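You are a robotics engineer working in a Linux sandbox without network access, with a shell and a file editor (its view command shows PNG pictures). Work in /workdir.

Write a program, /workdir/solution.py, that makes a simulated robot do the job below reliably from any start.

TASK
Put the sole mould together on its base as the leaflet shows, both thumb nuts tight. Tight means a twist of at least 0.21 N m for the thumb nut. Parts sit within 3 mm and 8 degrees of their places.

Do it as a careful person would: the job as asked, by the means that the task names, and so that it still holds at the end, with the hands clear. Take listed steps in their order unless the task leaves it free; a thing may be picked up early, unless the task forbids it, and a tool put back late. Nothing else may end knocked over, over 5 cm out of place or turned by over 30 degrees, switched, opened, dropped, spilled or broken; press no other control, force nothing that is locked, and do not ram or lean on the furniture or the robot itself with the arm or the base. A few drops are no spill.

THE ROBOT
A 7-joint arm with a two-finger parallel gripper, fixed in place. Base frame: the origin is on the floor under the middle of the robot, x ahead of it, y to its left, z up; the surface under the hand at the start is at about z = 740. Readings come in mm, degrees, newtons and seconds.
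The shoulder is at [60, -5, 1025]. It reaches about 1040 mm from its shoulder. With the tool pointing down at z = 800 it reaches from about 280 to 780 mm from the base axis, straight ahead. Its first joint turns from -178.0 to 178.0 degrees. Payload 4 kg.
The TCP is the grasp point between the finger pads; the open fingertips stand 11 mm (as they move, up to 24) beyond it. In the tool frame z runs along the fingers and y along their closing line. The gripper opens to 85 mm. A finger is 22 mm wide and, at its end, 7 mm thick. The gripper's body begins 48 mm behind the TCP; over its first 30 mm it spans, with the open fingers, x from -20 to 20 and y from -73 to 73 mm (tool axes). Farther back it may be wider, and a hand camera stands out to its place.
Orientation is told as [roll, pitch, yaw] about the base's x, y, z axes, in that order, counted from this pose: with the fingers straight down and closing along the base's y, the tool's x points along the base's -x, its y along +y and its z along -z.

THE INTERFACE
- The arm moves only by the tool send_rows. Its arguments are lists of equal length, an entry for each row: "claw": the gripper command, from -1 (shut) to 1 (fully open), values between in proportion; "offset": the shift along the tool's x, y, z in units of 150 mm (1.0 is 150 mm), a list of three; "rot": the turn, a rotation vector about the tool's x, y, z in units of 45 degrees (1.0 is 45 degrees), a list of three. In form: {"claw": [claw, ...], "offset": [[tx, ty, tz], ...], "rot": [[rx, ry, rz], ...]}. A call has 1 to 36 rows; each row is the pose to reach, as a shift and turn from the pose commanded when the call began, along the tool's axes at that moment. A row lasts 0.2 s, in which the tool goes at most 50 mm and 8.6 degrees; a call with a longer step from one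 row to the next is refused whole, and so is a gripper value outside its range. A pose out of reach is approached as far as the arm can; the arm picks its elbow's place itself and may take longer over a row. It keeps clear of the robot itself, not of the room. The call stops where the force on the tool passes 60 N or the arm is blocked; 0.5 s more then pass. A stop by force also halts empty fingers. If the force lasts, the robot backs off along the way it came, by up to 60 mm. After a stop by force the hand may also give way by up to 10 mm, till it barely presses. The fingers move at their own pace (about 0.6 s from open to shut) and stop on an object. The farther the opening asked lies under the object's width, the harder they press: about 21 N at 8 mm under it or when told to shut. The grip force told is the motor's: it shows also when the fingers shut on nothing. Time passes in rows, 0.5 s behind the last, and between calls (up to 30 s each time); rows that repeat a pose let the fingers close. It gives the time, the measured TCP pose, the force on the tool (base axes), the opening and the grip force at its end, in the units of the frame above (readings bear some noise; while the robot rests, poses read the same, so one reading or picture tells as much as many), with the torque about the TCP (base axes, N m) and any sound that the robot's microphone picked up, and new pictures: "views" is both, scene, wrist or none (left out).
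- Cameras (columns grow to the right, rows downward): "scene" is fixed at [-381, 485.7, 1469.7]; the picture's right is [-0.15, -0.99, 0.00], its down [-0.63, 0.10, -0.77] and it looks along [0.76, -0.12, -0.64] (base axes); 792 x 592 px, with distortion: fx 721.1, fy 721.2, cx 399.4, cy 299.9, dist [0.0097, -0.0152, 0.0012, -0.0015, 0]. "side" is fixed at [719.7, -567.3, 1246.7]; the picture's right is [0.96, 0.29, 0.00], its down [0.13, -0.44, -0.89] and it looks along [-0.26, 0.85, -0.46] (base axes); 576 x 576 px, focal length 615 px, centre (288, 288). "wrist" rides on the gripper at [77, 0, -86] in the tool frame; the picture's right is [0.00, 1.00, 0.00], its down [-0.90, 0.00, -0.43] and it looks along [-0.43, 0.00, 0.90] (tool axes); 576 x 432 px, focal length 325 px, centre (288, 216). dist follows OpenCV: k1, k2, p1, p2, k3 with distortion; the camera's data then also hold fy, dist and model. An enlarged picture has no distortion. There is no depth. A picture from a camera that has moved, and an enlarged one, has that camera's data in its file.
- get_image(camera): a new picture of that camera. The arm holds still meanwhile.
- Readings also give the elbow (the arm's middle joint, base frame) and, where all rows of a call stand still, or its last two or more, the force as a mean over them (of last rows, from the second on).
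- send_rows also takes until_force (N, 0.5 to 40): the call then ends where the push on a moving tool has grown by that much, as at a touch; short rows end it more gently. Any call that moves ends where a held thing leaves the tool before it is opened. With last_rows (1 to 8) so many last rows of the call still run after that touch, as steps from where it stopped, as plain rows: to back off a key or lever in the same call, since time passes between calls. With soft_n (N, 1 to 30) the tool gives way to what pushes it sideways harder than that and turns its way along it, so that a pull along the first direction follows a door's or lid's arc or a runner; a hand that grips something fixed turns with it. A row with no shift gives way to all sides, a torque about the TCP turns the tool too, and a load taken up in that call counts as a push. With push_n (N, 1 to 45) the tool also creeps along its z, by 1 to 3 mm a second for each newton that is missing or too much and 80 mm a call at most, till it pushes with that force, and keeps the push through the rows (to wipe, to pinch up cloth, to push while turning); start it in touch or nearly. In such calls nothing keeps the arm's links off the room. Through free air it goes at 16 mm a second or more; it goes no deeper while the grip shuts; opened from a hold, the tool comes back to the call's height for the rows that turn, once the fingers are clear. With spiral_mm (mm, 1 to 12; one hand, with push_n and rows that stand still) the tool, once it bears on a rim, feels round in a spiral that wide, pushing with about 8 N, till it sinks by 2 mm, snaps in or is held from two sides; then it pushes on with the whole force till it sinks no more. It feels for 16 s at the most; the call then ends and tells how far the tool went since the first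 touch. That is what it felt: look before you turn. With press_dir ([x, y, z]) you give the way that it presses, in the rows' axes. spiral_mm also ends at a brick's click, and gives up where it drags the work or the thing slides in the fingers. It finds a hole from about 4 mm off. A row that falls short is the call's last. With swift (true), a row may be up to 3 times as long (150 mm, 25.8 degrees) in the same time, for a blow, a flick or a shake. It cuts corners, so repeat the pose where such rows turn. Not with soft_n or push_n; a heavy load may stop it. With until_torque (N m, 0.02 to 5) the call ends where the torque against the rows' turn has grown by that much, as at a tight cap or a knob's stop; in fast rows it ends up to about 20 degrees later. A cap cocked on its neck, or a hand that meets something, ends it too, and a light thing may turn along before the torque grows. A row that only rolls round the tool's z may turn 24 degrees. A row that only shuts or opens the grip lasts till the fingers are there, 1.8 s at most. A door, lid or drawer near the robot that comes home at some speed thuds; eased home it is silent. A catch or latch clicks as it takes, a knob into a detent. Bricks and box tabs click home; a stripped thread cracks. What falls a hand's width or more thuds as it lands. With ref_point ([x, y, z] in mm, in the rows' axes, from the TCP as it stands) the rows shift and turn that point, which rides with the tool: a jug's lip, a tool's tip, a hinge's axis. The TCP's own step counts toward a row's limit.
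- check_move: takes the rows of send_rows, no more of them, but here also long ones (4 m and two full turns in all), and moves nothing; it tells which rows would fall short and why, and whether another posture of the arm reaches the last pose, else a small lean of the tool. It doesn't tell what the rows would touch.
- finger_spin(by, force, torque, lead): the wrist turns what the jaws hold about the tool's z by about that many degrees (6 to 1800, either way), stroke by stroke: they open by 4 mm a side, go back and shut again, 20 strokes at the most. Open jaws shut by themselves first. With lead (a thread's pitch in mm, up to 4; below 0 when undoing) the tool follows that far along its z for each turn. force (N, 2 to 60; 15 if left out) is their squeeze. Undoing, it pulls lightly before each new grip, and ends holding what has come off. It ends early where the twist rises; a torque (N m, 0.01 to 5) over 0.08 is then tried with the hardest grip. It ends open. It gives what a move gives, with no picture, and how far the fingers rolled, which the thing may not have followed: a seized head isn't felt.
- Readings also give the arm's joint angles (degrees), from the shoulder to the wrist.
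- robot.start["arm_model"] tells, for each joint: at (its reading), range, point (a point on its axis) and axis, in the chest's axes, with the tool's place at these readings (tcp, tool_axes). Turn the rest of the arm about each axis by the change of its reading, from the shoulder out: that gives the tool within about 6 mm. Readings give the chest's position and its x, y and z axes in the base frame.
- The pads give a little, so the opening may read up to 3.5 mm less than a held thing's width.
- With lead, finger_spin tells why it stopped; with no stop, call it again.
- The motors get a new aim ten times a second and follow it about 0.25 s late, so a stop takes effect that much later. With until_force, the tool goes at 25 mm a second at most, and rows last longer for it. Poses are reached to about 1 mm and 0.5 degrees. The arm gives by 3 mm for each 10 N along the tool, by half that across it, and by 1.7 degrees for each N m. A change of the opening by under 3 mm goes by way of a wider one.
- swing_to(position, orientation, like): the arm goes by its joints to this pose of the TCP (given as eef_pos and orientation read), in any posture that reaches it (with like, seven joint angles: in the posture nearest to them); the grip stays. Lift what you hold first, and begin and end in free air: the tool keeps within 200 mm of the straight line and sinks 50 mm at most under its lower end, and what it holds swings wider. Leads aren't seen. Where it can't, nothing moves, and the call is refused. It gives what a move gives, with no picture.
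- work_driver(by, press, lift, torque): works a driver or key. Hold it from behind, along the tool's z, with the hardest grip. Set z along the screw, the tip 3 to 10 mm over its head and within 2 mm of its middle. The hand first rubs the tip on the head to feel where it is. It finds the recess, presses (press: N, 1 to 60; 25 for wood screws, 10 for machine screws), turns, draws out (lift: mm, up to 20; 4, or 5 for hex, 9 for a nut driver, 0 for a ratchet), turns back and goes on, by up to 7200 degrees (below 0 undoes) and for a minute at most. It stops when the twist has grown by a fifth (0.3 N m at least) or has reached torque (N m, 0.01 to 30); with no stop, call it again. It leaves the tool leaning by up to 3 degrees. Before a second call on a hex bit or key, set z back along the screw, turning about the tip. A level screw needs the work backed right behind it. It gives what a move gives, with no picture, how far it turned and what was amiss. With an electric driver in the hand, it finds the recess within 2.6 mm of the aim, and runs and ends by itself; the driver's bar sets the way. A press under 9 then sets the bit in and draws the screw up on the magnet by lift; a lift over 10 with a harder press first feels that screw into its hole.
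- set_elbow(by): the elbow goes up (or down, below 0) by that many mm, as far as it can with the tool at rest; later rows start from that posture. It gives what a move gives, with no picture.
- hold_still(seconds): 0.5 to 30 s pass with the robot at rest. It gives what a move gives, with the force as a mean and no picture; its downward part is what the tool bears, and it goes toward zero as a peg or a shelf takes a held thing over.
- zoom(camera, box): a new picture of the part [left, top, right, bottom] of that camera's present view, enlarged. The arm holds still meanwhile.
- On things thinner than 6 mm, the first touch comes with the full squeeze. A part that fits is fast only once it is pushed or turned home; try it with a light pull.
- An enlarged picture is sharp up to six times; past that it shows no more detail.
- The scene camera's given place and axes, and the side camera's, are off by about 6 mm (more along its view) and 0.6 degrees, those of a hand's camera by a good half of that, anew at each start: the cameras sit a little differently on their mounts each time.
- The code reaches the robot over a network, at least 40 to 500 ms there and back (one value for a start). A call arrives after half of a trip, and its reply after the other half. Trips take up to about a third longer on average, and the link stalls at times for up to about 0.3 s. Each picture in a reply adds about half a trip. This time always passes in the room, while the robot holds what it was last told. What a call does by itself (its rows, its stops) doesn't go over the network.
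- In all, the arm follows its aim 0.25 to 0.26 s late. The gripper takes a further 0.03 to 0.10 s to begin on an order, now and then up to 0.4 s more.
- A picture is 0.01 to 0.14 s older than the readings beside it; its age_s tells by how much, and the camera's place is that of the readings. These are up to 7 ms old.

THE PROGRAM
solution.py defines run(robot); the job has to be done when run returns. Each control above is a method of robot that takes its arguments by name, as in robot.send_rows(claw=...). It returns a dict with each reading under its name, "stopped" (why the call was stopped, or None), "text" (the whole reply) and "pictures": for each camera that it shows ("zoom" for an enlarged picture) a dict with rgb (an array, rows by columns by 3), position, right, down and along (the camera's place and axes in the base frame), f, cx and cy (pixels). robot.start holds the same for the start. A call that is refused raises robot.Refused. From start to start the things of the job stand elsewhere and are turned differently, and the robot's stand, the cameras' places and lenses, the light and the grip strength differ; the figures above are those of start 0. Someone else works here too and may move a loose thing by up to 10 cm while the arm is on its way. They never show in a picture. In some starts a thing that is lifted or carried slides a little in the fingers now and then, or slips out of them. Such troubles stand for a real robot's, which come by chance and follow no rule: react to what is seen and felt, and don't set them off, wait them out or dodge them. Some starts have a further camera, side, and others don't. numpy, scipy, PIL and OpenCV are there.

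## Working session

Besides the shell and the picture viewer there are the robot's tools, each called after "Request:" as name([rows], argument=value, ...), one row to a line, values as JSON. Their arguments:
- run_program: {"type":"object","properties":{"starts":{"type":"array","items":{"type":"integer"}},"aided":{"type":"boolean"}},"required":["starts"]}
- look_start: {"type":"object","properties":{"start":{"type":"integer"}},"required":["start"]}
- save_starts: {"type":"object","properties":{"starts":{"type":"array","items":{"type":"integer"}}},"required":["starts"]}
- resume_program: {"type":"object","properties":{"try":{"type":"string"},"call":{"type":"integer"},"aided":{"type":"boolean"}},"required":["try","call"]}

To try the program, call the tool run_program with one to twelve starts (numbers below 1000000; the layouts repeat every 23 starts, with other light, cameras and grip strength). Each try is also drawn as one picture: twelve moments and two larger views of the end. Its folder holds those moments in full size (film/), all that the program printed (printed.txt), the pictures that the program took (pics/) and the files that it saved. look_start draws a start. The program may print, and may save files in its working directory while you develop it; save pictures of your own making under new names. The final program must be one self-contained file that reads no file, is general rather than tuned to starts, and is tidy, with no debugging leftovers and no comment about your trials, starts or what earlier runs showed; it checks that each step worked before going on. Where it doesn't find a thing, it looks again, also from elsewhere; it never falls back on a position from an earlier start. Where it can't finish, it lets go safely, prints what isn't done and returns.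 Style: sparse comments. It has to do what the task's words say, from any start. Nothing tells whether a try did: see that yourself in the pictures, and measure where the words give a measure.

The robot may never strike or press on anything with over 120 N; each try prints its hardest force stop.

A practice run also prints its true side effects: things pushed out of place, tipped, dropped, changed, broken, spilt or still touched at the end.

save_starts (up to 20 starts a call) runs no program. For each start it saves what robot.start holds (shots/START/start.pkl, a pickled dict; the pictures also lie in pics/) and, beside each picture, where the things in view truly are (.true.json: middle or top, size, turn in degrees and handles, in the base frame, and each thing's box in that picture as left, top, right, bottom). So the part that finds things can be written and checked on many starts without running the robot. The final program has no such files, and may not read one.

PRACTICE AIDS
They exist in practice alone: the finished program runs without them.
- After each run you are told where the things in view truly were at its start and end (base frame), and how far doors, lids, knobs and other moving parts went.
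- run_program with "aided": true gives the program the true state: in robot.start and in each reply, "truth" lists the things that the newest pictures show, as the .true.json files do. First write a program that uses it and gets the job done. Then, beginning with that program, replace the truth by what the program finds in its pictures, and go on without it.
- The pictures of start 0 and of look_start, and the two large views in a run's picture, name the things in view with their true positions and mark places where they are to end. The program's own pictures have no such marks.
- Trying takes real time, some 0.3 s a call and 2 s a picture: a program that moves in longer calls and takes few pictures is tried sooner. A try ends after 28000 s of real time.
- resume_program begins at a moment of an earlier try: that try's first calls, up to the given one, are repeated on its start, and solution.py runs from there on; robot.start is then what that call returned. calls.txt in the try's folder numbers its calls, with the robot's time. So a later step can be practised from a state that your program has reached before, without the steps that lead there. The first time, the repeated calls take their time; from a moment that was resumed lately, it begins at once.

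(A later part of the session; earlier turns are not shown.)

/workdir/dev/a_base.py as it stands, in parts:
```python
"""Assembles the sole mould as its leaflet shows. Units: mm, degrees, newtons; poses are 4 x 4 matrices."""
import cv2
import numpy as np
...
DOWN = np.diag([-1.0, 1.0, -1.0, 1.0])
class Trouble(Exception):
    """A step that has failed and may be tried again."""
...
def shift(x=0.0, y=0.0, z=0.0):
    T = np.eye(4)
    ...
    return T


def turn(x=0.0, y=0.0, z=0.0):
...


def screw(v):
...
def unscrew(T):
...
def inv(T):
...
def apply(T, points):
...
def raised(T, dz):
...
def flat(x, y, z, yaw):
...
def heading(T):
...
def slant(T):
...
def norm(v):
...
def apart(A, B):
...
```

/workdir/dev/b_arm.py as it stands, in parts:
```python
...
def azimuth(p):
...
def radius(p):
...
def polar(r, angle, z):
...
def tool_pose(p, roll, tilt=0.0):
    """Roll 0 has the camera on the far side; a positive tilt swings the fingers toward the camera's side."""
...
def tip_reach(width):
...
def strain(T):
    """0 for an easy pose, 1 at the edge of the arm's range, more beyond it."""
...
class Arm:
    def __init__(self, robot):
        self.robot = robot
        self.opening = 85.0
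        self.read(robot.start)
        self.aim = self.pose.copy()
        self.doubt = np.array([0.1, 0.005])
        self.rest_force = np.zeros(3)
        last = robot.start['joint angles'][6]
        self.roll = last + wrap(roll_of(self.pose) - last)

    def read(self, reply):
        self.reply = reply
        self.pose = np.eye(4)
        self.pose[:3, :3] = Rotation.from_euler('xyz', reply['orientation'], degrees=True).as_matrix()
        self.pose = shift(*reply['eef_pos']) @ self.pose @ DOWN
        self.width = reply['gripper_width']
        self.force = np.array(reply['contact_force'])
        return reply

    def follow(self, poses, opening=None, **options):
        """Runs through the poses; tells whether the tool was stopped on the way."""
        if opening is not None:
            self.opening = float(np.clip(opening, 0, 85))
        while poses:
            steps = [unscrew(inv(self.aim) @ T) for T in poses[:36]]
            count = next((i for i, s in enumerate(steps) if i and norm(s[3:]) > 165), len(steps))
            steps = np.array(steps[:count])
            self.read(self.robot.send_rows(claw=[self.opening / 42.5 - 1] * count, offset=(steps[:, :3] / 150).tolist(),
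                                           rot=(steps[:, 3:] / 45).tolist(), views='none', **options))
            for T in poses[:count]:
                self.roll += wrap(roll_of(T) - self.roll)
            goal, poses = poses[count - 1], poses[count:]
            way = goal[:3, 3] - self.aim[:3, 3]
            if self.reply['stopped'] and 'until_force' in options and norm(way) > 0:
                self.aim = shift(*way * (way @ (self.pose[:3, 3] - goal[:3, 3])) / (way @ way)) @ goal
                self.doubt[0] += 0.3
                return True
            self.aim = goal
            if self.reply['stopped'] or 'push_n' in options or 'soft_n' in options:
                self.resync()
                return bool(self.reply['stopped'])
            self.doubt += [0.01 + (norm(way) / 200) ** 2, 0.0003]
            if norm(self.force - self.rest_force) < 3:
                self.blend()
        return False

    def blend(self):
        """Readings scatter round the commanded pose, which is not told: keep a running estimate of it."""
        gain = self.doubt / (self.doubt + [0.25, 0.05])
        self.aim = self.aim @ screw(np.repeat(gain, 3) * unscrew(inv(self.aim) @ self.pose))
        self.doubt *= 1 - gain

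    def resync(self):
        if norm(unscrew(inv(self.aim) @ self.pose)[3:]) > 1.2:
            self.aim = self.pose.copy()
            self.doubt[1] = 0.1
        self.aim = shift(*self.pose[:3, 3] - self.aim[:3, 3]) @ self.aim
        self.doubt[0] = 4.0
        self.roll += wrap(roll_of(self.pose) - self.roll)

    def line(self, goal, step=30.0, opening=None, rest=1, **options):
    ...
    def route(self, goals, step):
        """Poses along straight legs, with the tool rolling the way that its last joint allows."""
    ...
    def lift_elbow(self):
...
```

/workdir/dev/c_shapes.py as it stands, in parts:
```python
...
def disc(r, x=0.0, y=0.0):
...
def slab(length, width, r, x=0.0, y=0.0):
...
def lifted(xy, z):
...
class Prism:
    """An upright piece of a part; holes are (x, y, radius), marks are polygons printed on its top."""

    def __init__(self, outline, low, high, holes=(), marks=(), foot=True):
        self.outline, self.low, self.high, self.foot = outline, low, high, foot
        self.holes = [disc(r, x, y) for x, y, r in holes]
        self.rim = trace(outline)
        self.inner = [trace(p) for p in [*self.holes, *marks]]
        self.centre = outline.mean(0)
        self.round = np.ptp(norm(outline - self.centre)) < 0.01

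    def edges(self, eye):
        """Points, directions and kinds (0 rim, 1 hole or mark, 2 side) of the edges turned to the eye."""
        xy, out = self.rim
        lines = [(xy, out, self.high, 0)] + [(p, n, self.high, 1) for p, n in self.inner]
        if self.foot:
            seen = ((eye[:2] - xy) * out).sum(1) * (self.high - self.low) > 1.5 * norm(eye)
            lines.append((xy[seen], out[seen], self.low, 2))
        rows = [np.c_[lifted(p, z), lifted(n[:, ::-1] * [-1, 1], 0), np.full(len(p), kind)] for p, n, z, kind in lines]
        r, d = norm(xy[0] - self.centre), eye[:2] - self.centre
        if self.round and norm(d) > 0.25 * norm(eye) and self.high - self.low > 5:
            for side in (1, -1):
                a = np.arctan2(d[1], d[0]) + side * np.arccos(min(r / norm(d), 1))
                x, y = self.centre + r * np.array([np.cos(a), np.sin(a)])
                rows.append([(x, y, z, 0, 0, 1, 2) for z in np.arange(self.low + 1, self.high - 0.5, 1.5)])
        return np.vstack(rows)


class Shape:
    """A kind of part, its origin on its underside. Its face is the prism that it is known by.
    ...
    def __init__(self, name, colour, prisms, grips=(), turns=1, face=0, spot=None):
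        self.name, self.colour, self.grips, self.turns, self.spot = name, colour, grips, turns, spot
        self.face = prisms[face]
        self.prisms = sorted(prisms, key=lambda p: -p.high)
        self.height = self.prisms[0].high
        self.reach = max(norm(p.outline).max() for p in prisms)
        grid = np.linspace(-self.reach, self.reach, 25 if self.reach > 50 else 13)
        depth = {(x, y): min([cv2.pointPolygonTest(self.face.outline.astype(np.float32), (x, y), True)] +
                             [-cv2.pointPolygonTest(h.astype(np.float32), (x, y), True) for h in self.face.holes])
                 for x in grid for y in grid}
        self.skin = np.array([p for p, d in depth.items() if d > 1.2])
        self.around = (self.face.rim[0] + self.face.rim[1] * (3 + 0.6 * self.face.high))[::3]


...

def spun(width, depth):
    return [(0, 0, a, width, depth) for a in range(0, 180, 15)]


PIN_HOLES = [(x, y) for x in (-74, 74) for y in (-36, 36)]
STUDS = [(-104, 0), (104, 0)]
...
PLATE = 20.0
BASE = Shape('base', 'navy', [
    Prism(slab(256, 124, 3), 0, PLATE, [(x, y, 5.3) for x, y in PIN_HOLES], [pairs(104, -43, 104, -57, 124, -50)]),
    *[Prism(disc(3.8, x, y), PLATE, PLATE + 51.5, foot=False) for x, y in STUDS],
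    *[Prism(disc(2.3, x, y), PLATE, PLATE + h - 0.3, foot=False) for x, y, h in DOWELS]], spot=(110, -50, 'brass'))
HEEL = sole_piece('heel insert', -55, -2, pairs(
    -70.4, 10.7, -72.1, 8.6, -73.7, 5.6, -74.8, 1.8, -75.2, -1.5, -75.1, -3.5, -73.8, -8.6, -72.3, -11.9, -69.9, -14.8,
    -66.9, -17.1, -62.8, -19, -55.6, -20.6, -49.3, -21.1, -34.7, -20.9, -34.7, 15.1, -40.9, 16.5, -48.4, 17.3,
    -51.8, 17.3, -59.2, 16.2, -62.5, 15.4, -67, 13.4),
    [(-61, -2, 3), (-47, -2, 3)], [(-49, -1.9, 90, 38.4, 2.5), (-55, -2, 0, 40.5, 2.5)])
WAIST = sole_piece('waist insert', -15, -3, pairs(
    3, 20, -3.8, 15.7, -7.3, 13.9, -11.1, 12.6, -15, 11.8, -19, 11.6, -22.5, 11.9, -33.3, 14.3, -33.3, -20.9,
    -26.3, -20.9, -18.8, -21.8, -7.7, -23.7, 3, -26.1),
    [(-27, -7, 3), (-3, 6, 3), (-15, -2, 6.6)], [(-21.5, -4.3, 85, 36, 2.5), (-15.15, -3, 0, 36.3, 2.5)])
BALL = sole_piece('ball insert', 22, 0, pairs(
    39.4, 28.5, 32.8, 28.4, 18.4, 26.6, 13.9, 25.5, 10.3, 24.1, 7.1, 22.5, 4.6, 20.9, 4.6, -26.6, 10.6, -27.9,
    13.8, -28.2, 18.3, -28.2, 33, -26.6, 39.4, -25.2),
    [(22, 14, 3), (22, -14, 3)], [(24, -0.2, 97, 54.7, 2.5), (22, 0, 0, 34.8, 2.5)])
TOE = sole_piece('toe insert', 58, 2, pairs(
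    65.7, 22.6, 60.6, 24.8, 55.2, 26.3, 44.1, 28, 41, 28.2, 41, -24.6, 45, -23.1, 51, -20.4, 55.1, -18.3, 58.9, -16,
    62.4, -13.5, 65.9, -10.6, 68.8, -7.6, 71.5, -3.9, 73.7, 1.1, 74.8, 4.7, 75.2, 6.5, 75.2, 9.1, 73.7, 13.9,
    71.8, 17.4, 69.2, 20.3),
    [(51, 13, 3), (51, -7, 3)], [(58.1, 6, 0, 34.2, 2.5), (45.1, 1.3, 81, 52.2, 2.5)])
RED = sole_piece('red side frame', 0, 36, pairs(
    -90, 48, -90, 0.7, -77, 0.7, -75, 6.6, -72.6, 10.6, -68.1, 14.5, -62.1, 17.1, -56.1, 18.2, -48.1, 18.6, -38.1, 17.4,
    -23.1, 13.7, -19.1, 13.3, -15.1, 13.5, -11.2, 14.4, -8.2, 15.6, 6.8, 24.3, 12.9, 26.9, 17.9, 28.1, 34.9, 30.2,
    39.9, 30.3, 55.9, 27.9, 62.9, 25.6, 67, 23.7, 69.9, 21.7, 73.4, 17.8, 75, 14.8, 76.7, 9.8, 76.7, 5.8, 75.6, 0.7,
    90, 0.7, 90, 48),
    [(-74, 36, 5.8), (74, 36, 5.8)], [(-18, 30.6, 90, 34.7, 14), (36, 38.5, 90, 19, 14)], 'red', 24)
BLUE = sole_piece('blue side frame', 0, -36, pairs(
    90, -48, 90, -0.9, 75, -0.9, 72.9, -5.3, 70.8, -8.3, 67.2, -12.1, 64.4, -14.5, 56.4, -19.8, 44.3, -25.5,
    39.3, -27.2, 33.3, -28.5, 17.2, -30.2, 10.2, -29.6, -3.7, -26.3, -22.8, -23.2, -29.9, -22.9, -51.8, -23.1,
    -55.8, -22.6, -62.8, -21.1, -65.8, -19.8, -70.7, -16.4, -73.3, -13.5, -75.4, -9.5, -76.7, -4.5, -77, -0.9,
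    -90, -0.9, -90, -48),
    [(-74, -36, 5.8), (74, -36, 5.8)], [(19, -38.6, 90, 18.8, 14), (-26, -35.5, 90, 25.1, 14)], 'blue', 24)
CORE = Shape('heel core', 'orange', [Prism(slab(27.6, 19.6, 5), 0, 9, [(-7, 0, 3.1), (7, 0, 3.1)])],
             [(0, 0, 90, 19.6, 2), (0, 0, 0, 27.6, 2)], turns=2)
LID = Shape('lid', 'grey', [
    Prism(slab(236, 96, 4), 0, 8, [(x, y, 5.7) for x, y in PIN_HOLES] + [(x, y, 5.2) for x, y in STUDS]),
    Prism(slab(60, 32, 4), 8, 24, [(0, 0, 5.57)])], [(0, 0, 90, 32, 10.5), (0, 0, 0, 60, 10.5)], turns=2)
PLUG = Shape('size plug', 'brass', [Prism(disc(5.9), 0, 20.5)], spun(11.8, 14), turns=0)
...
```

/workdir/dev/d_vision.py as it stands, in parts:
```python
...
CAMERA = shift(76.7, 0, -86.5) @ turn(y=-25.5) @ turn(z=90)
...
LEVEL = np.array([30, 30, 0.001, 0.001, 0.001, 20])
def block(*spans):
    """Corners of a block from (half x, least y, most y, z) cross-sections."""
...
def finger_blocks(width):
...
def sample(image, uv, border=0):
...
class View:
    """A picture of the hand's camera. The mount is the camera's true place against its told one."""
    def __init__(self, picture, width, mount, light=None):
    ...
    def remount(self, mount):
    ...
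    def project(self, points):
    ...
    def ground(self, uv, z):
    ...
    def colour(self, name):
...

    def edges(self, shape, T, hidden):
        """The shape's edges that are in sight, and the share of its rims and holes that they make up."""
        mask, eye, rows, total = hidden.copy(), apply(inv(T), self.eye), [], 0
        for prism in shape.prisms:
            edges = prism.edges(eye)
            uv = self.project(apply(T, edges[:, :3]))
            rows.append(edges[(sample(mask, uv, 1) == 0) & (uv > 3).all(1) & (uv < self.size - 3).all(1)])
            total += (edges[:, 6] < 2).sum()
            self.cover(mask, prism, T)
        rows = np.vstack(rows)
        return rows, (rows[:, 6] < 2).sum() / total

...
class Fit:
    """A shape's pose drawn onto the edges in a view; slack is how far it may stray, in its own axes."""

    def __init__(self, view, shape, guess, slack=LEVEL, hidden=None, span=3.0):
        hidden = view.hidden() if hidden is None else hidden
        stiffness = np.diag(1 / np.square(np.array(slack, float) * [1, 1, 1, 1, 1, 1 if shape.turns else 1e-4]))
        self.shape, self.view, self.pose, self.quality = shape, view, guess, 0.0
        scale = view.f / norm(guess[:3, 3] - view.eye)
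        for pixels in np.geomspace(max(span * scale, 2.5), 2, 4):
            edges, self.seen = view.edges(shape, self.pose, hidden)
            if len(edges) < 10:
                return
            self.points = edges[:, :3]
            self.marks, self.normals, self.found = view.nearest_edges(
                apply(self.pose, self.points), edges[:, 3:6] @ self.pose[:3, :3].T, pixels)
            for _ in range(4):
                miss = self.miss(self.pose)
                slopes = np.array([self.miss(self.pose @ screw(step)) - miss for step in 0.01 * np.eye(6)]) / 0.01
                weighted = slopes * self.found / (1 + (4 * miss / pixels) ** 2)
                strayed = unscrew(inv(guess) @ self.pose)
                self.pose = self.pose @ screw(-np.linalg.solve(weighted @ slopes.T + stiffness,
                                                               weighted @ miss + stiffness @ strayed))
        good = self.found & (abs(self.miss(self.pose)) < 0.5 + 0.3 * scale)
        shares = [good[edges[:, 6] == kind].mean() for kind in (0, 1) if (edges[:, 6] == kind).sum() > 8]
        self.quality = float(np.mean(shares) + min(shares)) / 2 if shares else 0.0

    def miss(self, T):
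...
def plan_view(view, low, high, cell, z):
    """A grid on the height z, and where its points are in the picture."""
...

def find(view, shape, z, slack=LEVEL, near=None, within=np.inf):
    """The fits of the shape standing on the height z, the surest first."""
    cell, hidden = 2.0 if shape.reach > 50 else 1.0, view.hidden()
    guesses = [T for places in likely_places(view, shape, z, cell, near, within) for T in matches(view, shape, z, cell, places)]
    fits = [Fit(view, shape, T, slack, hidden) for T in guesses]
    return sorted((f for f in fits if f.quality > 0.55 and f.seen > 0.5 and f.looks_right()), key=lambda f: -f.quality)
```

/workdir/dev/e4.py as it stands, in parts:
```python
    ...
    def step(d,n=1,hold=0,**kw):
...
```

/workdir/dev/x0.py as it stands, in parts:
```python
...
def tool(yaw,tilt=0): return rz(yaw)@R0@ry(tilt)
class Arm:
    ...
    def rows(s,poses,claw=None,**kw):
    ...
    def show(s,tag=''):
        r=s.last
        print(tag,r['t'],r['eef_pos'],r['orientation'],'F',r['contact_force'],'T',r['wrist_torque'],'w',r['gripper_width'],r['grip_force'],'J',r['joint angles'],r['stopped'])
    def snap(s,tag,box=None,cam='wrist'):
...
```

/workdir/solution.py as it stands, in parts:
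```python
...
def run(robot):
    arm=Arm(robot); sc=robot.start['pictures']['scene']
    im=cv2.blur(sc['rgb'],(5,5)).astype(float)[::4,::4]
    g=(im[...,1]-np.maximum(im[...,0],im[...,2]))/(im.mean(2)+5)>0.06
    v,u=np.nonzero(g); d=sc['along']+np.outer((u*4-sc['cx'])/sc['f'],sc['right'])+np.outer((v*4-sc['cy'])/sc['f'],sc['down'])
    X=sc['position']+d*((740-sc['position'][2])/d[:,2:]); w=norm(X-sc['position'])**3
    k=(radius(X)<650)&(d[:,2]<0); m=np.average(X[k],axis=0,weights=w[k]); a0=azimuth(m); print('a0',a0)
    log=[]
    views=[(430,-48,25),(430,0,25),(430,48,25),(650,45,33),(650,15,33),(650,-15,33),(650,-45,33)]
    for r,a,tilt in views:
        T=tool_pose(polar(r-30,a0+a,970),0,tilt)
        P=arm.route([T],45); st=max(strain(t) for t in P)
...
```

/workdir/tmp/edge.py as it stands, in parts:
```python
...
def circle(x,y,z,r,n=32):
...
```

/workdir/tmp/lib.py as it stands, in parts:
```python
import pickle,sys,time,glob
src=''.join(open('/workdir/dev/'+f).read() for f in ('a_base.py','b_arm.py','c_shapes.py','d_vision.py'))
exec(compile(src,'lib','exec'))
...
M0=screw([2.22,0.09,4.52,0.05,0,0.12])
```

```bash
cd /workdir/dev; python3 - <<'E'
s=open('c_shapes.py').read()
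s=s.replace('''    def __init__(self, outline, low, high, holes=(), marks=(), foot=True):
        self.outline, self.low, self.high, self.foot = outline, low, high, foot
''','''    def __init__(self, outline, low, high, holes=(), marks=(), foot=True, brim=True):
        self.outline, self.low, self.high, self.foot, self.brim = outline, low, high, foot, brim
''')
s=s.replace("lines = [(xy, out, self.high, 0)] + [","lines = [(xy, out, self.high, 0)] * self.brim + [")
s=s.replace('''        return np.vstack(rows)
''','''        return np.vstack([np.zeros((0, 7)), *rows])
''')
s=s.replace('''def spun(width, depth):
    return [(0, 0, a, width, depth) for a in range(0, 180, 15)]


''','')
i=s.index("PLUG = ")
s=s[:i]+'''PLUG = Shape('size plug', 'brass', [Prism(disc(5.6), 20, 20.8, foot=False), Prism(disc(5.85), 0.6, 20, brim=False)],
             [(0, 0, 0, 11.8, 13.5)], turns=0)
PIN = Shape('guide pin', 'grey', [Prism(disc(3.8), 48, 51, foot=False), Prism(disc(5), 2, 48, brim=False)],
            [(0, 0, 0, 10, 33)], turns=0)
BUSH = Shape('sprue bush', 'brass', [Prism(disc(10.8), 14.8, 25.6, [(0, 0, 5.7)]), Prism(disc(4.8), 0.3, 14, brim=False)],
             [(0, 0, 0, 22, 16)], turns=0)
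WASHER = Shape('washer', 'grey', [Prism(disc(11), 0, 4, [(0, 0, 4.4)])], [(0, 0, 0, 22, -1.5)], turns=0)
NUT = Shape('thumb nut', 'black', [Prism(disc(14.05), 0, 16, [(0, 0, 4.3)])], [(0, 0, 0, 28, 4)], turns=0)
RACK = Shape('rack', 'wood', [Prism(slab(200, 100, 4), 0, 20, [(75, -25, 6)]),
                              *[Prism(slab(10, 32, 1, x, -25), 20, 27.2, foot=False, brim=False) for x in (-49, 11)]])
RACKED = {PIN: [(x, 25, 4) for x in (-75, -25, 25, 75)], WASHER: [(x, -25, 27.3) for x in (-49, 11)]}

# In the leaflet's order: the part, the part that takes it, and its seat there.
STEPS = [(WAIST, BASE, raised(WAIST.seat, PLATE)), (HEEL, BASE, raised(HEEL.seat, PLATE)),
         (TOE, BASE, raised(TOE.seat, PLATE)), (BALL, BASE, raised(BALL.seat, PLATE)),
         (CORE, BASE, shift(-54, -2, PLATE + 12)), (PLUG, WAIST, shift(0, 1, 0)),
         *[(PIN, BASE, shift(x, y, 4)) for x, y in PIN_HOLES],
         (BLUE, BASE, raised(BLUE.seat, PLATE)), (RED, BASE, raised(RED.seat, PLATE)),
         (LID, BASE, shift(z=PLATE + 24)), (BUSH, LID, shift(z=10)),
         *[(WASHER, BASE, shift(x, y, PLATE + 32)) for x, y in STUDS],
         *[(NUT, BASE, shift(x, y, PLATE + 36)) for x, y in STUDS]]


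'''
open('c_shapes.py','w').write(s)

s=open('b_arm.py').read()
s=s.replace('''        self.opening = 85.0
        self.read''','''        self.opening = 85.0
        self.bias = np.zeros(3)
        self.read''')
s=s.replace("shift(*reply['eef_pos']) @ self.pose","shift(*reply['eef_pos'] + self.bias) @ self.pose")
i=s.index("            goal, poses = poses[count - 1]"); j=s.index("    def resync")
s=s[:i]+'''            goal, poses = poses[count - 1], poses[count:]
            way = goal[:3, 3] - self.aim[:3, 3]
            self.aim = goal
            stopped = bool(self.reply['stopped']) or norm(self.pose[:3, 3] - goal[:3, 3]) > 12 and 'push_n' not in options
            if stopped or 'push_n' in options or 'soft_n' in options:
                self.resync()
                if stopped:
                    return True
            elif norm(way) > 0:
                self.doubt += [0.01 + (norm(way) / 600) ** 2, 0.0003]
                if norm(self.force - self.rest_force) < 3:
                    self.blend(0.25 + (min(norm(way), 150) / 120) ** 2)
        return False

    def blend(self, scatter):
        """Readings scatter round the commanded pose, which is not told: keep a running estimate of it."""
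        gain = self.doubt / (self.doubt + [scatter, 0.05])
        self.aim = self.aim @ screw(np.repeat(gain, 3) * unscrew(inv(self.aim) @ self.pose))
        self.doubt *= 1 - gain

    def agree_with(self, tool):
        """Takes over the tool's place as the hand's camera tells it."""
        change = tool[:3, 3] - self.pose[:3, 3]
        self.bias += change
        self.pose, self.aim = shift(*change) @ self.pose, shift(*change) @ self.aim

'''+s[j:]
s=s.replace('''        self.aim = shift(*self.pose[:3, 3] - self.aim[:3, 3]) @ self.aim
        self.doubt[0] = 4.0
''','''        give = self.pose[:3, :3] @ ((self.force - self.rest_force) @ self.pose[:3, :3] * [0.15, 0.15, 0.3])
        self.aim = shift(*self.pose[:3, 3] - give - self.aim[:3, 3]) @ self.aim
        self.doubt[0] = 1.0
''')
open('b_arm.py','w').write(s)

s=open('d_vision.py').read()
s=s.replace('''    def edges(self, shape, T, hidden):
        """The shape's edges that are in sight, and the share of its rims and holes that they make up."""''','''    def edges(self, shape, T, hidden, floor=0):
        """The shape's edges that are in sight above the floor, and the share of its rims and holes they make up."""''')
s=s.replace('''            uv = self.project(apply(T, edges[:, :3]))
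            rows.append(edges[(sample(mask, uv, 1) == 0) & (uv > 3).all(1) & (uv < self.size - 3).all(1)])
''','''            points = apply(T, edges[:, :3])
            uv = self.project(points)
            inside = (uv > 3).all(1) & (uv < self.size - 3).all(1)
            rows.append(edges[inside & (sample(mask, uv, 1) == 0) & (points[:, 2] > floor)])
''')
s=s.replace("hidden=None, span=3.0):","hidden=None, span=3.0, floor=0):").replace("view.edges(shape, self.pose, hidden)","view.edges(shape, self.pose, hidden, floor)")
s=s.replace('''def find(view, shape, z, slack=LEVEL, near=None, within=np.inf):
    """The fits of the shape standing on the height z, the surest first."""
    cell, hidden = 2.0 if shape.reach > 50 else 1.0, view.hidden()
''','''def find(view, shape, z, slack=LEVEL, near=None, within=np.inf, hidden=None, floor=0):
    """The fits of the shape standing on the height z, the surest first."""
    cell, hidden = 2.0 if shape.reach > 50 else 1.0, view.hidden() if hidden is None else hidden
''').replace("fits = [Fit(view, shape, T, slack, hidden) for T in guesses]","fits = [Fit(view, shape, T, slack, hidden, floor=floor) for T in guesses]")
s+='''def calibrate(fits):
    """The camera's mount and the base's pose that agree best with fits of the base from several sides."""
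    first = fits[0].pose

    def base(v):
        return flat(*first[:3, 3] + v[6:9], heading(first) + v[9])

    def misses(v):
        for fit in fits:
            fit.view.pose = fit.view.told @ screw(v)
            fit.view.eye = fit.view.pose[:3, 3]
        return np.concatenate([*[fit.miss(base(v))[fit.found] for fit in fits], v[:6] / [15, 15, 15, 2, 2, 2]])

    v = least_squares(misses, least_squares(misses, np.zeros(10), loss='soft_l1').x, loss='cauchy', f_scale=0.5).x
    return screw(v), base(v), np.median(abs(misses(v)))


'''
open('d_vision.py','w').write(s)
E
grep -n "stopped\|falls short\|fell short" -r ../runs/00[3-7]*/printed.txt | head -5; ls ../runs/007_start0; head -30 ../runs/007_start0/calls.txt | cut -c1-250
```

```text
../runs/007_start0/printed.txt:45:touch 85 59.2 [329.4, 421.1, 775.5] [0.5, 0.2, -122.8] F [-1.9, 1.2, 1.5] T [-0.11, -0.12, 0.02] w 84.6 0.1 J [52.7, 45.0, -7.7, 94.9, 9.2, 40.5, -8.0] stopped in row 3: the force on the tool changed by as much as was asked; the commanded pose now lies on the row's line, as far along as the tool got
../runs/007_start0/printed.txt:48:touch 70 65.2 [330.6, 419.7, 768.6] [-0.3, -0.2, -122.7] F [-0.5, 0.0, -0.3] T [0.03, 0.01, -0.02] w 70.1 0.0 J [51.7, 45.9, -8.3, 94.7, 8.9, 40.2, -7.1] stopped in row 7: the force on the tool changed by as much as was asked; the commanded pose now lies on the row's line, as far along as the tool got
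../runs/007_start0/printed.txt:51:touch 55 72.3 [329.5, 419.9, 760.0] [0.2, 0.1, -123.2] F [0.1, 0.4, 0.7] T [0.0, 0.01, 0.02] w 55.0 0.2 J [52.4, 46.7, -7.7, 95.2, 9.2, 38.7, -8.1] stopped in row 12: the force on the tool changed by as much as was asked; the commanded pose now lies on the row's line, as far along as the tool got
../runs/007_start0/printed.txt:54:touch 40 78.9 [329.1, 419.8, 762.6] [0.1, 0.0, -123.2] F [0.2, -0.2, 0.3] T [-0.01, 0.03, 0.01] w 40.3 0.0 J [52.4, 46.4, -7.8, 95.2, 9.2, 39.0, -8.1] stopped in row 10: the force on the tool changed by as much as was asked; the commanded pose now lies on the row's line, as far along as the tool got
../runs/007_start0/printed.txt:57:touch 25 85.4 [330.3, 419.6, 764.1] [0.2, 0.0, -123.2] F [0.5, -0.4, 0.5] T [0.0, 0.01, -0.01] w 25.2 0.1 J [52.3, 46.3, -7.8, 95.1, 9.2, 39.2, -8.0] stopped in row 9: the force on the tool changed by as much as was asked; the commanded pose now lies on the row's line, as far along as the tool got
calls.txt
film
film.png
pics
printed.txt
solution.py
1 4.1 s send_rows
2 5.8 s send_rows
3 6.8 s send_rows
4 7.7 s send_rows
5 8.6 s send_rows
6 9.6 s send_rows
7 10.5 s send_rows
8 11.4 s send_rows
9 12.4 s send_rows
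10 13.3 s send_rows
11 14.2 s send_rows
12 15.2 s send_rows
13 16.1 s send_rows
14 17.0 s send_rows
15 18.0 s send_rows
16 18.9 s send_rows
17 19.8 s send_rows
18 20.8 s send_rows
19 21.7 s send_rows
20 22.6 s send_rows
21 23.6 s send_rows
22 24.5 s send_rows
23 25.4 s send_rows
24 26.4 s send_rows
25 27.3 s send_rows
26 28.2 s send_rows
27 29.2 s send_rows
28 30.1 s send_rows
29 31.0 s send_rows
30 32.0 s send_rows
```

```bash
cd /workdir/dev; python3 - <<'E'
s=open('b_arm.py').read()
s=s.replace('''            self.aim = goal
            stopped = bool''','''            self.aim = goal
            if 'as far along as the tool got' in (self.reply['stopped'] or '') and norm(way) > 0:
                self.aim = shift(*way * (way @ (self.pose[:3, 3] - goal[:3, 3])) / (way @ way)) @ goal
                self.doubt[0] += 0.1
                return True
            stopped = bool''')
open('b_arm.py','w').write(s)
E
cat > e_plan.py <<'E'
# ---------------------------------------------------------------- planning

TILTS = (0, 8, -8, 16, 24, -16, 32)
LEANS = (0, 7, -7, 14, -14)
HAND_BLOCKS = [block((38, -45, 45, -62), (46, -46, 46, -200)), block((16, -18, 18, -70), (16, -18, 18, -100)) + [78, 0, 0],
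               block((12, -18, 18, -95), (12, -18, 18, -125)) - [50, 0, 0], block((20, -48, 48, -145), (20, -48, 48, -170)) + [60, 0, 0]]
GROUND_LOW, GROUND_CELL = np.array([-1000.0, -1100.0]), 5.0


class Thing:
    """A part in the room; once mounted, its place is kept against its host."""

    def __init__(self, shape, place, host=None):
        self.shape, self.place, self.host = shape, place, host

    @property
    def pose(self):
        return self.host.pose @ self.place if self.host else self.place


@lru_cache(None)
def hand_points(opening):
    weights = [np.kron([1 - c, c], np.kron([1 - a, a], [1 - b, b]))
               for a in np.linspace(0, 1, 6) for b in (0, 0.5, 1) for c in (0, 0.1, 0.3, 0.6, 1)]
    return np.vstack([np.array(weights) @ corners for corners in finger_blocks(opening) + HAND_BLOCKS])


def footprint(prism, T):
    top = apply(T, lifted(prism.outline, prism.high))
    if slant(T) < 10:
        return top[:, :2], top[:, 2].max()
    both = np.vstack([top, apply(T, lifted(prism.outline, prism.low))])
    return cv2.convexHull(both[:, :2].astype(np.float32))[:, 0], both[:, 2].max()


class Relief:
    """The heights of the things round a place. What isn't seen to be table may be a wall."""

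    def __init__(self, things, centre, table, off_table):
        self.low, self.table, self.off_table = centre[:2] - 220, table, off_table
        self.heights = np.full((440, 440), table, np.float32)
        prints = [footprint(p, t.pose) for t in things if norm(t.pose[:2, 3] - centre[:2]) < 400 for p in t.shape.prisms]
        for outline, top in sorted(prints, key=lambda p: p[1]):
            cv2.fillPoly(self.heights, [np.round((outline - self.low) * 8).astype(np.int32)], float(top), shift=3)
        self.near, self.wide = (cv2.dilate(self.heights, cv2.getStructuringElement(cv2.MORPH_ELLIPSE, (n, n))) for n in (3, 9))

    def cost(self, T, opening):
        """What it takes to put the tool there: 10 and more if it can't be done."""
        effort = max(strain(T), strain(raised(T, 70)))
        if effort > 1.15:
            return 10 * effort
        points = apply(T, hand_points(round(opening)))
        column, row = np.clip(np.round(points[:, :2] - self.low).astype(int), 0, 439).T
        near, wide = ((heights[row, column] - points[:, 2]).max() for heights in (self.near, self.wide))
        outside = sample(self.off_table, (points[:, :2] - GROUND_LOW) / GROUND_CELL + 0.5)
        wall = np.max((outside > 5) * (self.table + 20 + 1.4 * outside - points[:, 2]))
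        return 10 * (near > 0.3) + 0.6 * (wide > 0.3) + min(wall / 20, 2) + 0.3 * effort + 10 * max(effort - 0.9, 0)


def headings(shape):
    return [turn(z=a) for a in range(0, 360, 360 // shape.turns if shape.turns else 15)]


def holds(shape):
    """The tool's poses on a part, with the width that it grips and how awkward each one is."""
    for tilt in TILTS:
        for rank, (x, y, direction, width, tip) in enumerate(shape.grips):
            for flip in (90, -90) if shape.turns == 1 else (90,):
                finger = flat(x, y, tip + 11 * abs(np.sin(np.radians(tilt))), direction + flip) @ DOWN @ shift(0.18 * tilt)
                yield finger @ turn(y=tilt) @ shift(z=-tip_reach(width)), width, 0.5 * rank + max(tilt / 16, -tilt / 7)


class Plan:
    """How to take a part from its pose to a seat."""

    def __init__(self, shape, pose, source, seat=None, target=None):
        self.cost = np.inf
        for grip, width, awkward in holds(shape):
            if awkward >= self.cost:
                continue
            picks = []
            for lean in LEANS if shape.height > 20 and shape.turns else (0,):
                picks += [(source.cost(pose @ spin @ grip @ turn(x=lean), width + gap) + abs(lean) / 4 + 3 / gap, i, lean, width + gap)
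                          for i, spin in enumerate(headings(shape)) for gap in (16, 8)]
            pick = min(picks)
            put = (0, 0, width + 8)
            if seat is not None:
                put = min((target.cost(seat @ spin @ grip, width + gap) + 2 / gap, i, width + gap)
                          for i, spin in enumerate(headings(shape)) for gap in (8, 4.5))
            if awkward + pick[0] + put[0] < self.cost:
                self.cost, self.grip, self.width = awkward + pick[0] + put[0], grip, width
                self.spin, self.lean, self.opening = headings(shape)[pick[1]], pick[2], pick[3]
                self.seat_spin, self.release = headings(shape)[put[1]], put[2]

    def pick(self, pose):
        return pose @ self.spin @ self.grip @ turn(x=self.lean)


def vantage(target, distance, roll, tilt):
    """A pose of the tool from which its camera sees the target over the fingers."""
    camera = tool_pose(target, roll, tilt) @ CAMERA
    camera[:3, 3] = target
    T = camera @ shift(0, 0.1 * distance, -distance) @ inv(CAMERA)
    for _ in range(30):
        if strain(T) > 0.85:
            T = shift(*polar(radius(T[:3, 3]) * 0.96 + 20, azimuth(T[:3, 3]), T[2, 3]) - T[:3, 3]) @ T
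    return T


E
cat > f_job.py <<'E'
# ---------------------------------------------------------------- the job

ANY_HEIGHT = LEVEL + [0, 0, 6, 0, 0, 0]
SEARCH_ORDER = (RACK, LID, RED, BLUE, WAIST, BALL, HEEL, TOE, NUT, BUSH, CORE, PLUG)


class Job:
    def __init__(self, robot):
        self.robot, self.arm = robot, Arm(robot)
        self.mount, self.light, self.table = np.eye(4), None, 740.0
        self.things = []
        self.ground = np.zeros((441, 421), np.uint8)

    # ------------------------------------------------------------ looking

    def look(self):
        reply = self.robot.get_image(camera='wrist')
        view = View(reply['pictures']['wrist'], self.arm.width, self.mount, self.light)
        self.light = view.light
        self.arm.agree_with(view.tool)
        return view

    def move(self, goal, opening=None, lowest=None):
        """Goes to the goal high enough for the fingers, and for what hangs that far under the TCP, to clear all."""
        arm, safe = self.arm, self.table + 84 + (lowest or 30)
        stops = [raised(T, safe - T[2, 3]) for T in (arm.aim, goal) if T[2, 3] < safe - 1]
        if arm.follow(arm.route([*stops, goal], 40) + [goal], opening):
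            raise Trouble(arm.reply['stopped'] or 'the arm fell short')
        arm.lift_elbow()

    def look_from(self, T):
        self.move(T, 85)
        return self.look()

    def sweep(self):
        """Pictures of the whole table, to both sides till it ends."""
        views, start = [], azimuth(self.robot.start['eef_pos'])
        for way in (1, -1):
            for k in range(way < 0, 6):
                angle, rings = start + 30 * way * k, [(400, 25), (620, 33)]
                if abs(angle) > 135:
                    break
                pair = [self.look_from(tool_pose(polar(r, angle, self.table + 230), 0, tilt)) for r, tilt in rings[::1 - k % 2 * 2]]
                views += pair
                ahead = np.array([polar(r, angle + way * a, self.table) for r in range(300, 850, 20) for a in (20, 25)])
                if max(sample(view.colour('table'), view.project(ahead)).mean() for view in pair) < 0.04:
                    break
        return views

    def find_base(self, views):
        fits = [fit for view in views for fit in find(view, BASE, self.table, ANY_HEIGHT)]
        if not fits:
            raise Trouble('the base is not in sight')
        pose, close = max(fits, key=lambda f: f.quality * f.seen).pose, []
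        for roll, tilt in ((-105, 0), (-35, 25), (35, 0), (105, 20), (0, 12)):
            view = self.look_from(vantage(apply(pose, [0, 0, PLATE]), 250, roll, tilt))
            for fit in find(view, BASE, pose[2, 3], ANY_HEIGHT, pose[:3, 3], 130)[:1]:
                close.append(Fit(view, BASE, fit.pose, [9, 9, 9, 2, 2, 2], span=2))
                pose = flat(*fit.pose[:2, 3], self.table, heading(fit.pose))
        close = [fit for fit in close if apart(fit.pose, pose) < 25]
        if len(close) < 3:
            raise Trouble('the base is not seen clearly')
        self.mount, pose, miss = calibrate(close)
        if miss > 0.7:
            raise Trouble('the views of the base disagree')
        self.table, self.base = pose[2, 3], Thing(BASE, pose)
        self.things = [self.base]
        views += [fit.view for fit in close]
        for view in views:
            view.remount(self.mount)

    def of(self, shape, loose=True):
        return [t for t in self.things if t.shape is shape and not (loose and t.host)]

    def taken(self, pose):
        """Whether a known thing lies there."""
        return any(cv2.pointPolygonTest(t.shape.face.outline.astype(np.float32), apply(inv(t.pose), pose[:3, 3])[:2].tolist(), True) > -3
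                   for t in self.things if t.shape is not RACK or pose[2, 3] < self.table + 2)

    def take_stock(self, views):
        """Adds the parts that are still missing."""
        for shape in SEARCH_ORDER:
            wanted = max(1, sum(step[0] is shape for step in STEPS))
            fits = []
            for view in views:
                if len(self.of(shape, False)) < wanted:
                    fits += find(view, shape, self.table)
                    for fit in fits:
                        if fit.quality * fit.seen > 0.85 and not self.taken(fit.pose):
                            self.things.append(Thing(shape, fit.pose))
            for fit in sorted(fits, key=lambda f: -f.quality * f.seen):
                if len(self.of(shape, False)) < wanted and not self.taken(fit.pose):
                    self.things.append(Thing(shape, fit.pose))
        for rack in self.of(RACK):
            for shape, slots in RACKED.items():
                for slot in slots:
                    T = rack.pose @ shift(*slot)
                    if not self.taken(T) and any(find(view, shape, T[2, 3], near=T[:3, 3], within=4, floor=self.table + 20) for view in views):
                        self.things.append(Thing(shape, T))
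        for view in views:
            _, uv = plan_view(view, GROUND_LOW, GROUND_LOW + GROUND_CELL * (np.array(self.ground.shape[::-1]) - 1), GROUND_CELL, self.table)
            self.ground |= sample(view.colour('table'), uv) > 0.7
        for thing in self.things:
            outline = (footprint(thing.shape.face, thing.pose)[0] - GROUND_LOW) / GROUND_CELL
            cv2.fillPoly(self.ground, [np.round(outline).astype(np.int32)], 1)
        solid = cv2.morphologyEx(self.ground, cv2.MORPH_CLOSE, np.ones((9, 9)))
        self.off_table = cv2.distanceTransform(1 - solid, cv2.DIST_L2, 3) * GROUND_CELL

    def relief(self, pose, without=None):
        return Relief([t for t in self.things if t is not without], pose[:3, 3], self.table, self.off_table)

    def spot(self, thing, view, within):
        """Looks for a loose thing round its last place and takes over what is seen."""
        pose, others = thing.pose, [t for t in self.of(thing.shape) if t is not thing]
        floor = self.table + 20 if thing.shape is PIN and pose[2, 3] > self.table + 2 else 0
        fits = [fit for fit in find(view, thing.shape, pose[2, 3], near=pose[:3, 3], within=within, floor=floor)
                if all(apart(fit.pose, t.pose) > 10 for t in others)]
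        if fits:
            thing.place = min((fits[0].pose @ spin for spin in headings(thing.shape)), key=lambda T: abs(heading(inv(pose) @ T)))
        return bool(fits)

    def track(self, host, view, held=()):
        """Renews the pose of the base, and of a mounted part that is to take another."""
        def others(thing):
            return [(t.shape, t.pose) for t in self.things if t.host and t is not thing and
                    t.pose[2, 3] + t.shape.height > thing.pose[2, 3] + thing.shape.face.high] + list(held)
        fit = Fit(view, BASE, self.base.pose, hidden=view.hidden(others(self.base)))
        self.note('base', fit)
        if fit.quality > 0.6:
            self.base.place = fit.pose
        if host is not self.base:
            fit = Fit(view, host.shape, host.pose, hidden=view.hidden(others(host)), span=2)
            self.note('host', fit)
            if fit.quality > 0.6:
                host.place = inv(host.host.pose) @ fit.pose
        return fit.quality > 0.6

    # ------------------------------------------------------------ handling

    def take(self, thing, seat):
        """Grips the thing so that it can go to the seat; gives the plan and the thing's pose against the tool."""
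        arm, shape = self.arm, thing.shape
        for _ in range(3):
            before = thing.pose
            plan = Plan(shape, before, self.relief(before), seat, self.relief(seat, thing))
            self.note('plan', plan)
            if plan.cost > 10:
                raise Trouble(f'the {shape.name} is out of reach')
            view = self.look_from(raised(plan.pick(before), 110 if shape.reach > 50 else 75))
            if not self.spot(thing, view, 8) and not self.spot(thing, view, 130):
                raise Trouble(f'the {shape.name} is not where it was')
            self.note('seen', view, thing, before)
            if apart(before, thing.pose) < 8 and abs(heading(inv(before) @ thing.pose)) < 8:
                break
        pick = plan.pick(thing.pose)
        arm.line(raised(pick, 45), opening=plan.opening)
        arm.rest_force = arm.force
        if arm.line(pick, step=5, until_force=8) and arm.pose[2, 3] > pick[2, 3] + 2:
            raise Trouble(f'the fingers met something beside the {shape.name}')
        arm.grip(0)
        self.note('grip', pick)
        if not -4.5 < arm.width - plan.width < 3:
            raise Trouble(f'the fingers missed the {shape.name}')
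        return plan, inv(plan.grip) if plan.lean else inv(arm.pose) @ thing.pose @ plan.spin

    def put_in(self, shape, host, offset):
        arm = self.arm
        thing = min(self.of(shape), key=lambda t: radius(t.pose[:3, 3]))
        plan, hold = self.take(thing, host.pose @ offset)
        self.things.remove(thing)
        offset = offset @ plan.seat_spin
        goal = host.pose @ offset @ inv(hold)
        lowest = max(goal[2, 3] - (host.pose @ offset)[2, 3], 28)
        self.move(raised(goal, self.table + 84 + lowest - goal[2, 3]), lowest=lowest)
        arm.rest_force = arm.force
        view = self.look()
        fit = Fit(view, shape, view.tool @ hold, [2, 2, 0.7, 1.5, 1.5, 3])
        self.note('held', fit, hold)
        hold = inv(view.tool) @ fit.pose
        self.track(host, view, [(shape, fit.pose)])
        goal = host.pose @ offset @ inv(hold)
        arm.line(raised(goal, arm.aim[2, 3] - goal[2, 3]))
        arm.line(raised(goal, -4), step=5, until_force=12)
        self.note('down', goal)
        if arm.pose[2, 3] > goal[2, 3] + 1.5:
            arm.follow([arm.aim] * 3, push_n=12, spiral_mm=3, press_dir=(-arm.aim[2, :3]).tolist())
            self.note('spiral', goal)
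            arm.line(raised(arm.aim, goal[2, 3] - 4 - arm.aim[2, 3]), step=5, until_force=12)
            self.note('down', goal)
        arm.grip(plan.release)
        thing = Thing(shape, offset, host)
        self.things.append(thing)
        arm.line(raised(arm.aim, 70))
        arm.rest_force = arm.force
        arm.grip(85)
        view = self.look()
        self.track(host, view)
        fit = Fit(view, shape, thing.pose, [3, 3, 3, 2, 2, 3], floor=self.table + PLATE)
        self.note('placed', fit, thing)

    def note(self, *args):
        pass


E
cat > dbg.py <<'E'
import pickle, time, sys
np.set_printoptions(precision=2, suppress=True, linewidth=220)
LOG = []
def paint(view, bodies, name, floor=0):
    s = 2
    im = cv2.resize(view.rgb[..., ::-1], None, fx=s, fy=s, interpolation=cv2.INTER_CUBIC)
    for shape, T in bodies:
        e, _ = view.edges(shape, T, view.hand, floor)
        for u, k in zip(view.project(apply(T, e[:, :3])) * s - .5, e[:, 6]):
            cv2.circle(im, (int(u[0] * 16), int(u[1] * 16)), 12, [(0, 0, 255), (255, 0, 255), (0, 255, 255)][int(k)], -1, cv2.LINE_AA, 4)
    cv2.imwrite(f'd{view.n:03d}_{name}.jpg', im)
_vi = View.__init__
def _init(self, picture, width, mount, light=None):
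    _vi(self, picture, width, mount, light); self.rgb = picture['rgb']; self.n = len(LOG); self.picture = picture
    LOG.append(dict(n=self.n, width=width, mount=mount, light=light))
    pickle.dump(dict(pic=picture, width=width, mount=mount, light=light), open(f'v{self.n:03d}.pkl', 'wb'))
View.__init__ = _init
CALLS = [0]
class Counting:
    def __init__(self, robot): self._r = robot; self.start = robot.start; self.Refused = robot.Refused
    def __getattr__(self, name):
        f = getattr(self._r, name)
        def g(**k):
            r = f(**k); CALLS[0] += 1
            st = r.get('stopped')
            extra = [l for l in r['text'].splitlines() if any(w in l.lower() for w in ('sound', 'short', 'spiral', 'felt', 'sank', 'rolled', 'heard', 'left the'))]
            if st and 'as much as was asked' not in st or extra: print('    !', CALLS[0], name, st, extra)
            return r
        return g
def note(self, what, *a):
    arm = self.arm; tag = f'{CALLS[0]:3d} {what:7s}'
    if what in ('base', 'host'): print(tag, f'q{a[0].quality:.2f} s{a[0].seen:.2f}', unscrew(inv(self.base.pose) @ a[0].pose)[[0, 1, 5]])
    elif what == 'plan':
        p = a[0]; print(tag, f'cost {p.cost:.2f} w{p.width} tilt {slant(p.grip @ DOWN):.0f} lean {p.lean} open {p.opening} rel {p.release}')
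    elif what == 'seen':
        print(tag, f'v{a[0].n}', a[1].shape.name, unscrew(inv(a[2]) @ a[1].pose)[[0, 1, 5]], a[1].pose[:3, 3]); paint(a[0], [(a[1].shape, a[1].pose)], 'seen')
    elif what == 'held':
        f = a[0]; print(tag, f'v{f.view.n} q{f.quality:.2f} s{f.seen:.2f}', unscrew(inv(f.view.tool) @ f.pose @ inv(a[1]) @ shift(0, 0, 0)), 'part', unscrew(inv(a[1]) @ inv(f.view.tool) @ f.pose), 'F', arm.force, arm.reply['wrist_torque'], 'w', arm.width)
        paint(f.view, [(f.shape, f.pose), (BASE, self.base.pose)], 'held')
    elif what == 'placed':
        f = a[0]; print(tag, f'v{f.view.n} q{f.quality:.2f} s{f.seen:.2f}', unscrew(inv(a[1].pose) @ f.pose)); paint(f.view, [(f.shape, f.pose)], 'placed', self.table + PLATE)
    elif a and isinstance(a[0], np.ndarray) and a[0].shape == (4, 4):
        print(tag, 'err', arm.pose[:3, 3] - a[0][:3, 3], unscrew(inv(a[0]) @ arm.pose)[3:], 'F', arm.force - arm.rest_force, 'w', arm.width, arm.reply['grip_force'], 't', arm.reply['t'], *a[1:])
    else: print(tag, *a)
Job.note = note
E
cat > m1.py <<'E'
def run(robot):
    t0 = time.time()
    job = Job(Counting(robot))
    views = job.sweep(); print('sweep', len(views), time.time() - t0)
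    job.find_base(views); print('mount', unscrew(job.mount), 'base', unscrew(job.base.pose), time.time() - t0)
    job.take_stock(views); print('stock', time.time() - t0)
    for t in job.things: print('  ', t.shape.name, unscrew(t.pose)[[0, 1, 2, 5]])
    for shape, host, offset in STEPS[:7]:
        print('==', shape.name, round(time.time() - t0))
        job.put_in(shape, job.of(host, False)[0], offset)
E
sed -i 's/^import cv2$/from functools import lru_cache\n\nimport cv2/' a_base.py
cat > mk.sh <<'E'
#!/bin/bash
cd /workdir/dev; cat a_base.py b_arm.py c_shapes.py d_vision.py e_plan.py f_job.py "$@" > ../solution.py; python3 -c "exec(open('/workdir/solution.py').read())"
E
chmod +x mk.sh; ./mk.sh dbg.py m1.py
cd ../tmp; sed -i "s/'d_vision.py'))/'d_vision.py','e_plan.py','f_job.py'))/" lib.py; cat > t5.py <<'E'
from lib import *
class R: start=pickle.load(open('../shots/0/start.pkl','rb'))
L=pickle.load(open(f'../runs/008_start0/log.pkl','rb'))
j=Job(R()); V=[View(l['pic'],l['w'],M0) for l in L]
f=max([f for v in V for f in find(v,BASE,740,ANY_HEIGHT)],key=lambda f:f.quality); j.base=Thing(BASE,f.pose); j.things=[j.base]
t0=time.time(); j.take_stock(V); print(time.time()-t0)
for t in j.things: print(t.shape.name,unscrew(t.pose)[[0,1,2,5]])
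for shape,host,off in STEPS:
    t0=time.time(); t=j.of(shape)[0]; h=j.of(host,False)[0]; seat=h.pose@off
    p=Plan(shape,t.pose,j.relief(t.pose),seat,j.relief(seat,t)); print(shape.name,f'cost {p.cost:.2f} w{p.width} tilt {slant(p.grip @ DOWN):.0f} lean {p.lean} open {p.opening} rel {p.release}',round(time.time()-t0,2))
    t.place=off;t.host=h
E
python3 t5.py
```

```text
22.22806477546692
base [472.39 313.13 740.42 -42.02]
rack [676.14  29.08 740.   -55.72]
lid [781.13 205.51 740.   150.65]
red side frame [375.15 679.46 740.   -80.15]
blue side frame [242.14 498.35 740.   112.51]
waist insert [ 208.28  363.86  740.   -139.64]
ball insert [ 471.5   511.8   740.   -174.99]
heel insert [ 588.91  477.74  740.   -132.44]
toe insert [608.75 -54.3  740.    49.66]
thumb nut [127.19 448.47 740.    -0.  ]
thumb nut [117.   578.79 740.    -0.  ]
sprue bush [493.66 129.95 740.    -0.  ]
heel core [345.24 232.26 740.    76.22]
size plug [114.42 649.52 740.    -0.  ]
guide pin [654.56 105.13 744.   -55.72]
guide pin [682.72  63.82 744.   -55.72]
guide pin [710.88  22.5  744.   -55.72]
guide pin [739.04 -18.81 744.   -55.72]
washer [627.89  55.49 767.3  -55.72]
washer [661.68   5.91 767.3  -55.72]
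waist insert cost 0.44 w36 tilt 0 lean 0 open 52 rel 44 0.03
heel insert cost 0.67 w38.4 tilt 0 lean 0 open 54.4 rel 46.4 0.05
toe insert cost 0.94 w52.2 tilt 0 lean 0 open 68.2 rel 60.2 0.05
ball insert cost 0.44 w54.7 tilt 0 lean 0 open 70.7 rel 62.7 0.03
heel core cost 0.44 w19.6 tilt 0 lean 0 open 35.6 rel 27.6 0.03
size plug cost 0.44 w11.8 tilt 0 lean 0 open 27.8 rel 19.8 0.07
guide pin cost 0.44 w10 tilt 0 lean 0 open 26 rel 18 0.08
guide pin cost 0.44 w10 tilt 0 lean 0 open 26 rel 18 0.06
guide pin cost 0.44 w10 tilt 0 lean 0 open 26 rel 18 0.06
guide pin cost 0.50 w10 tilt 0 lean 0 open 26 rel 18 0.07
blue side frame cost 0.44 w18.8 tilt 0 lean 0 open 34.8 rel 26.8 0.04
red side frame cost 1.53 w19 tilt 8 lean 0 open 35 rel 27 0.09
lid cost 1.53 w32 tilt 16 lean 0 open 48 rel 40 0.1
sprue bush cost 0.44 w22 tilt 0 lean 0 open 38 rel 30 0.07
washer cost 11.04 w22 tilt 0 lean 0 open 38 rel 30 0.37
washer cost 11.04 w22 tilt 0 lean 0 open 38 rel 30 0.37
thumb nut cost 0.44 w28 tilt 0 lean 0 open 44 rel 36 0.06
thumb nut cost 0.44 w28 tilt 0 lean 0 open 44 rel 36 0.06
```

```bash
cd /workdir/dev; python3 - <<'E'
s=open('e_plan.py').read()
s=s.replace("target.cost(seat @ spin @ grip, width + gap)","target.cost(raised(seat @ spin @ grip, shape.drop), width + gap)")
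open('e_plan.py','w').write(s)
s=open('c_shapes.py').read()
s=s.replace("        self.height = self.prisms[0].high\n","        self.height = self.prisms[0].high\n        self.drop = max([0] + [-grip[4] for grip in grips])\n")
open('c_shapes.py','w').write(s)
E
./mk.sh dbg.py m1.py
```

```text
(no output)
```

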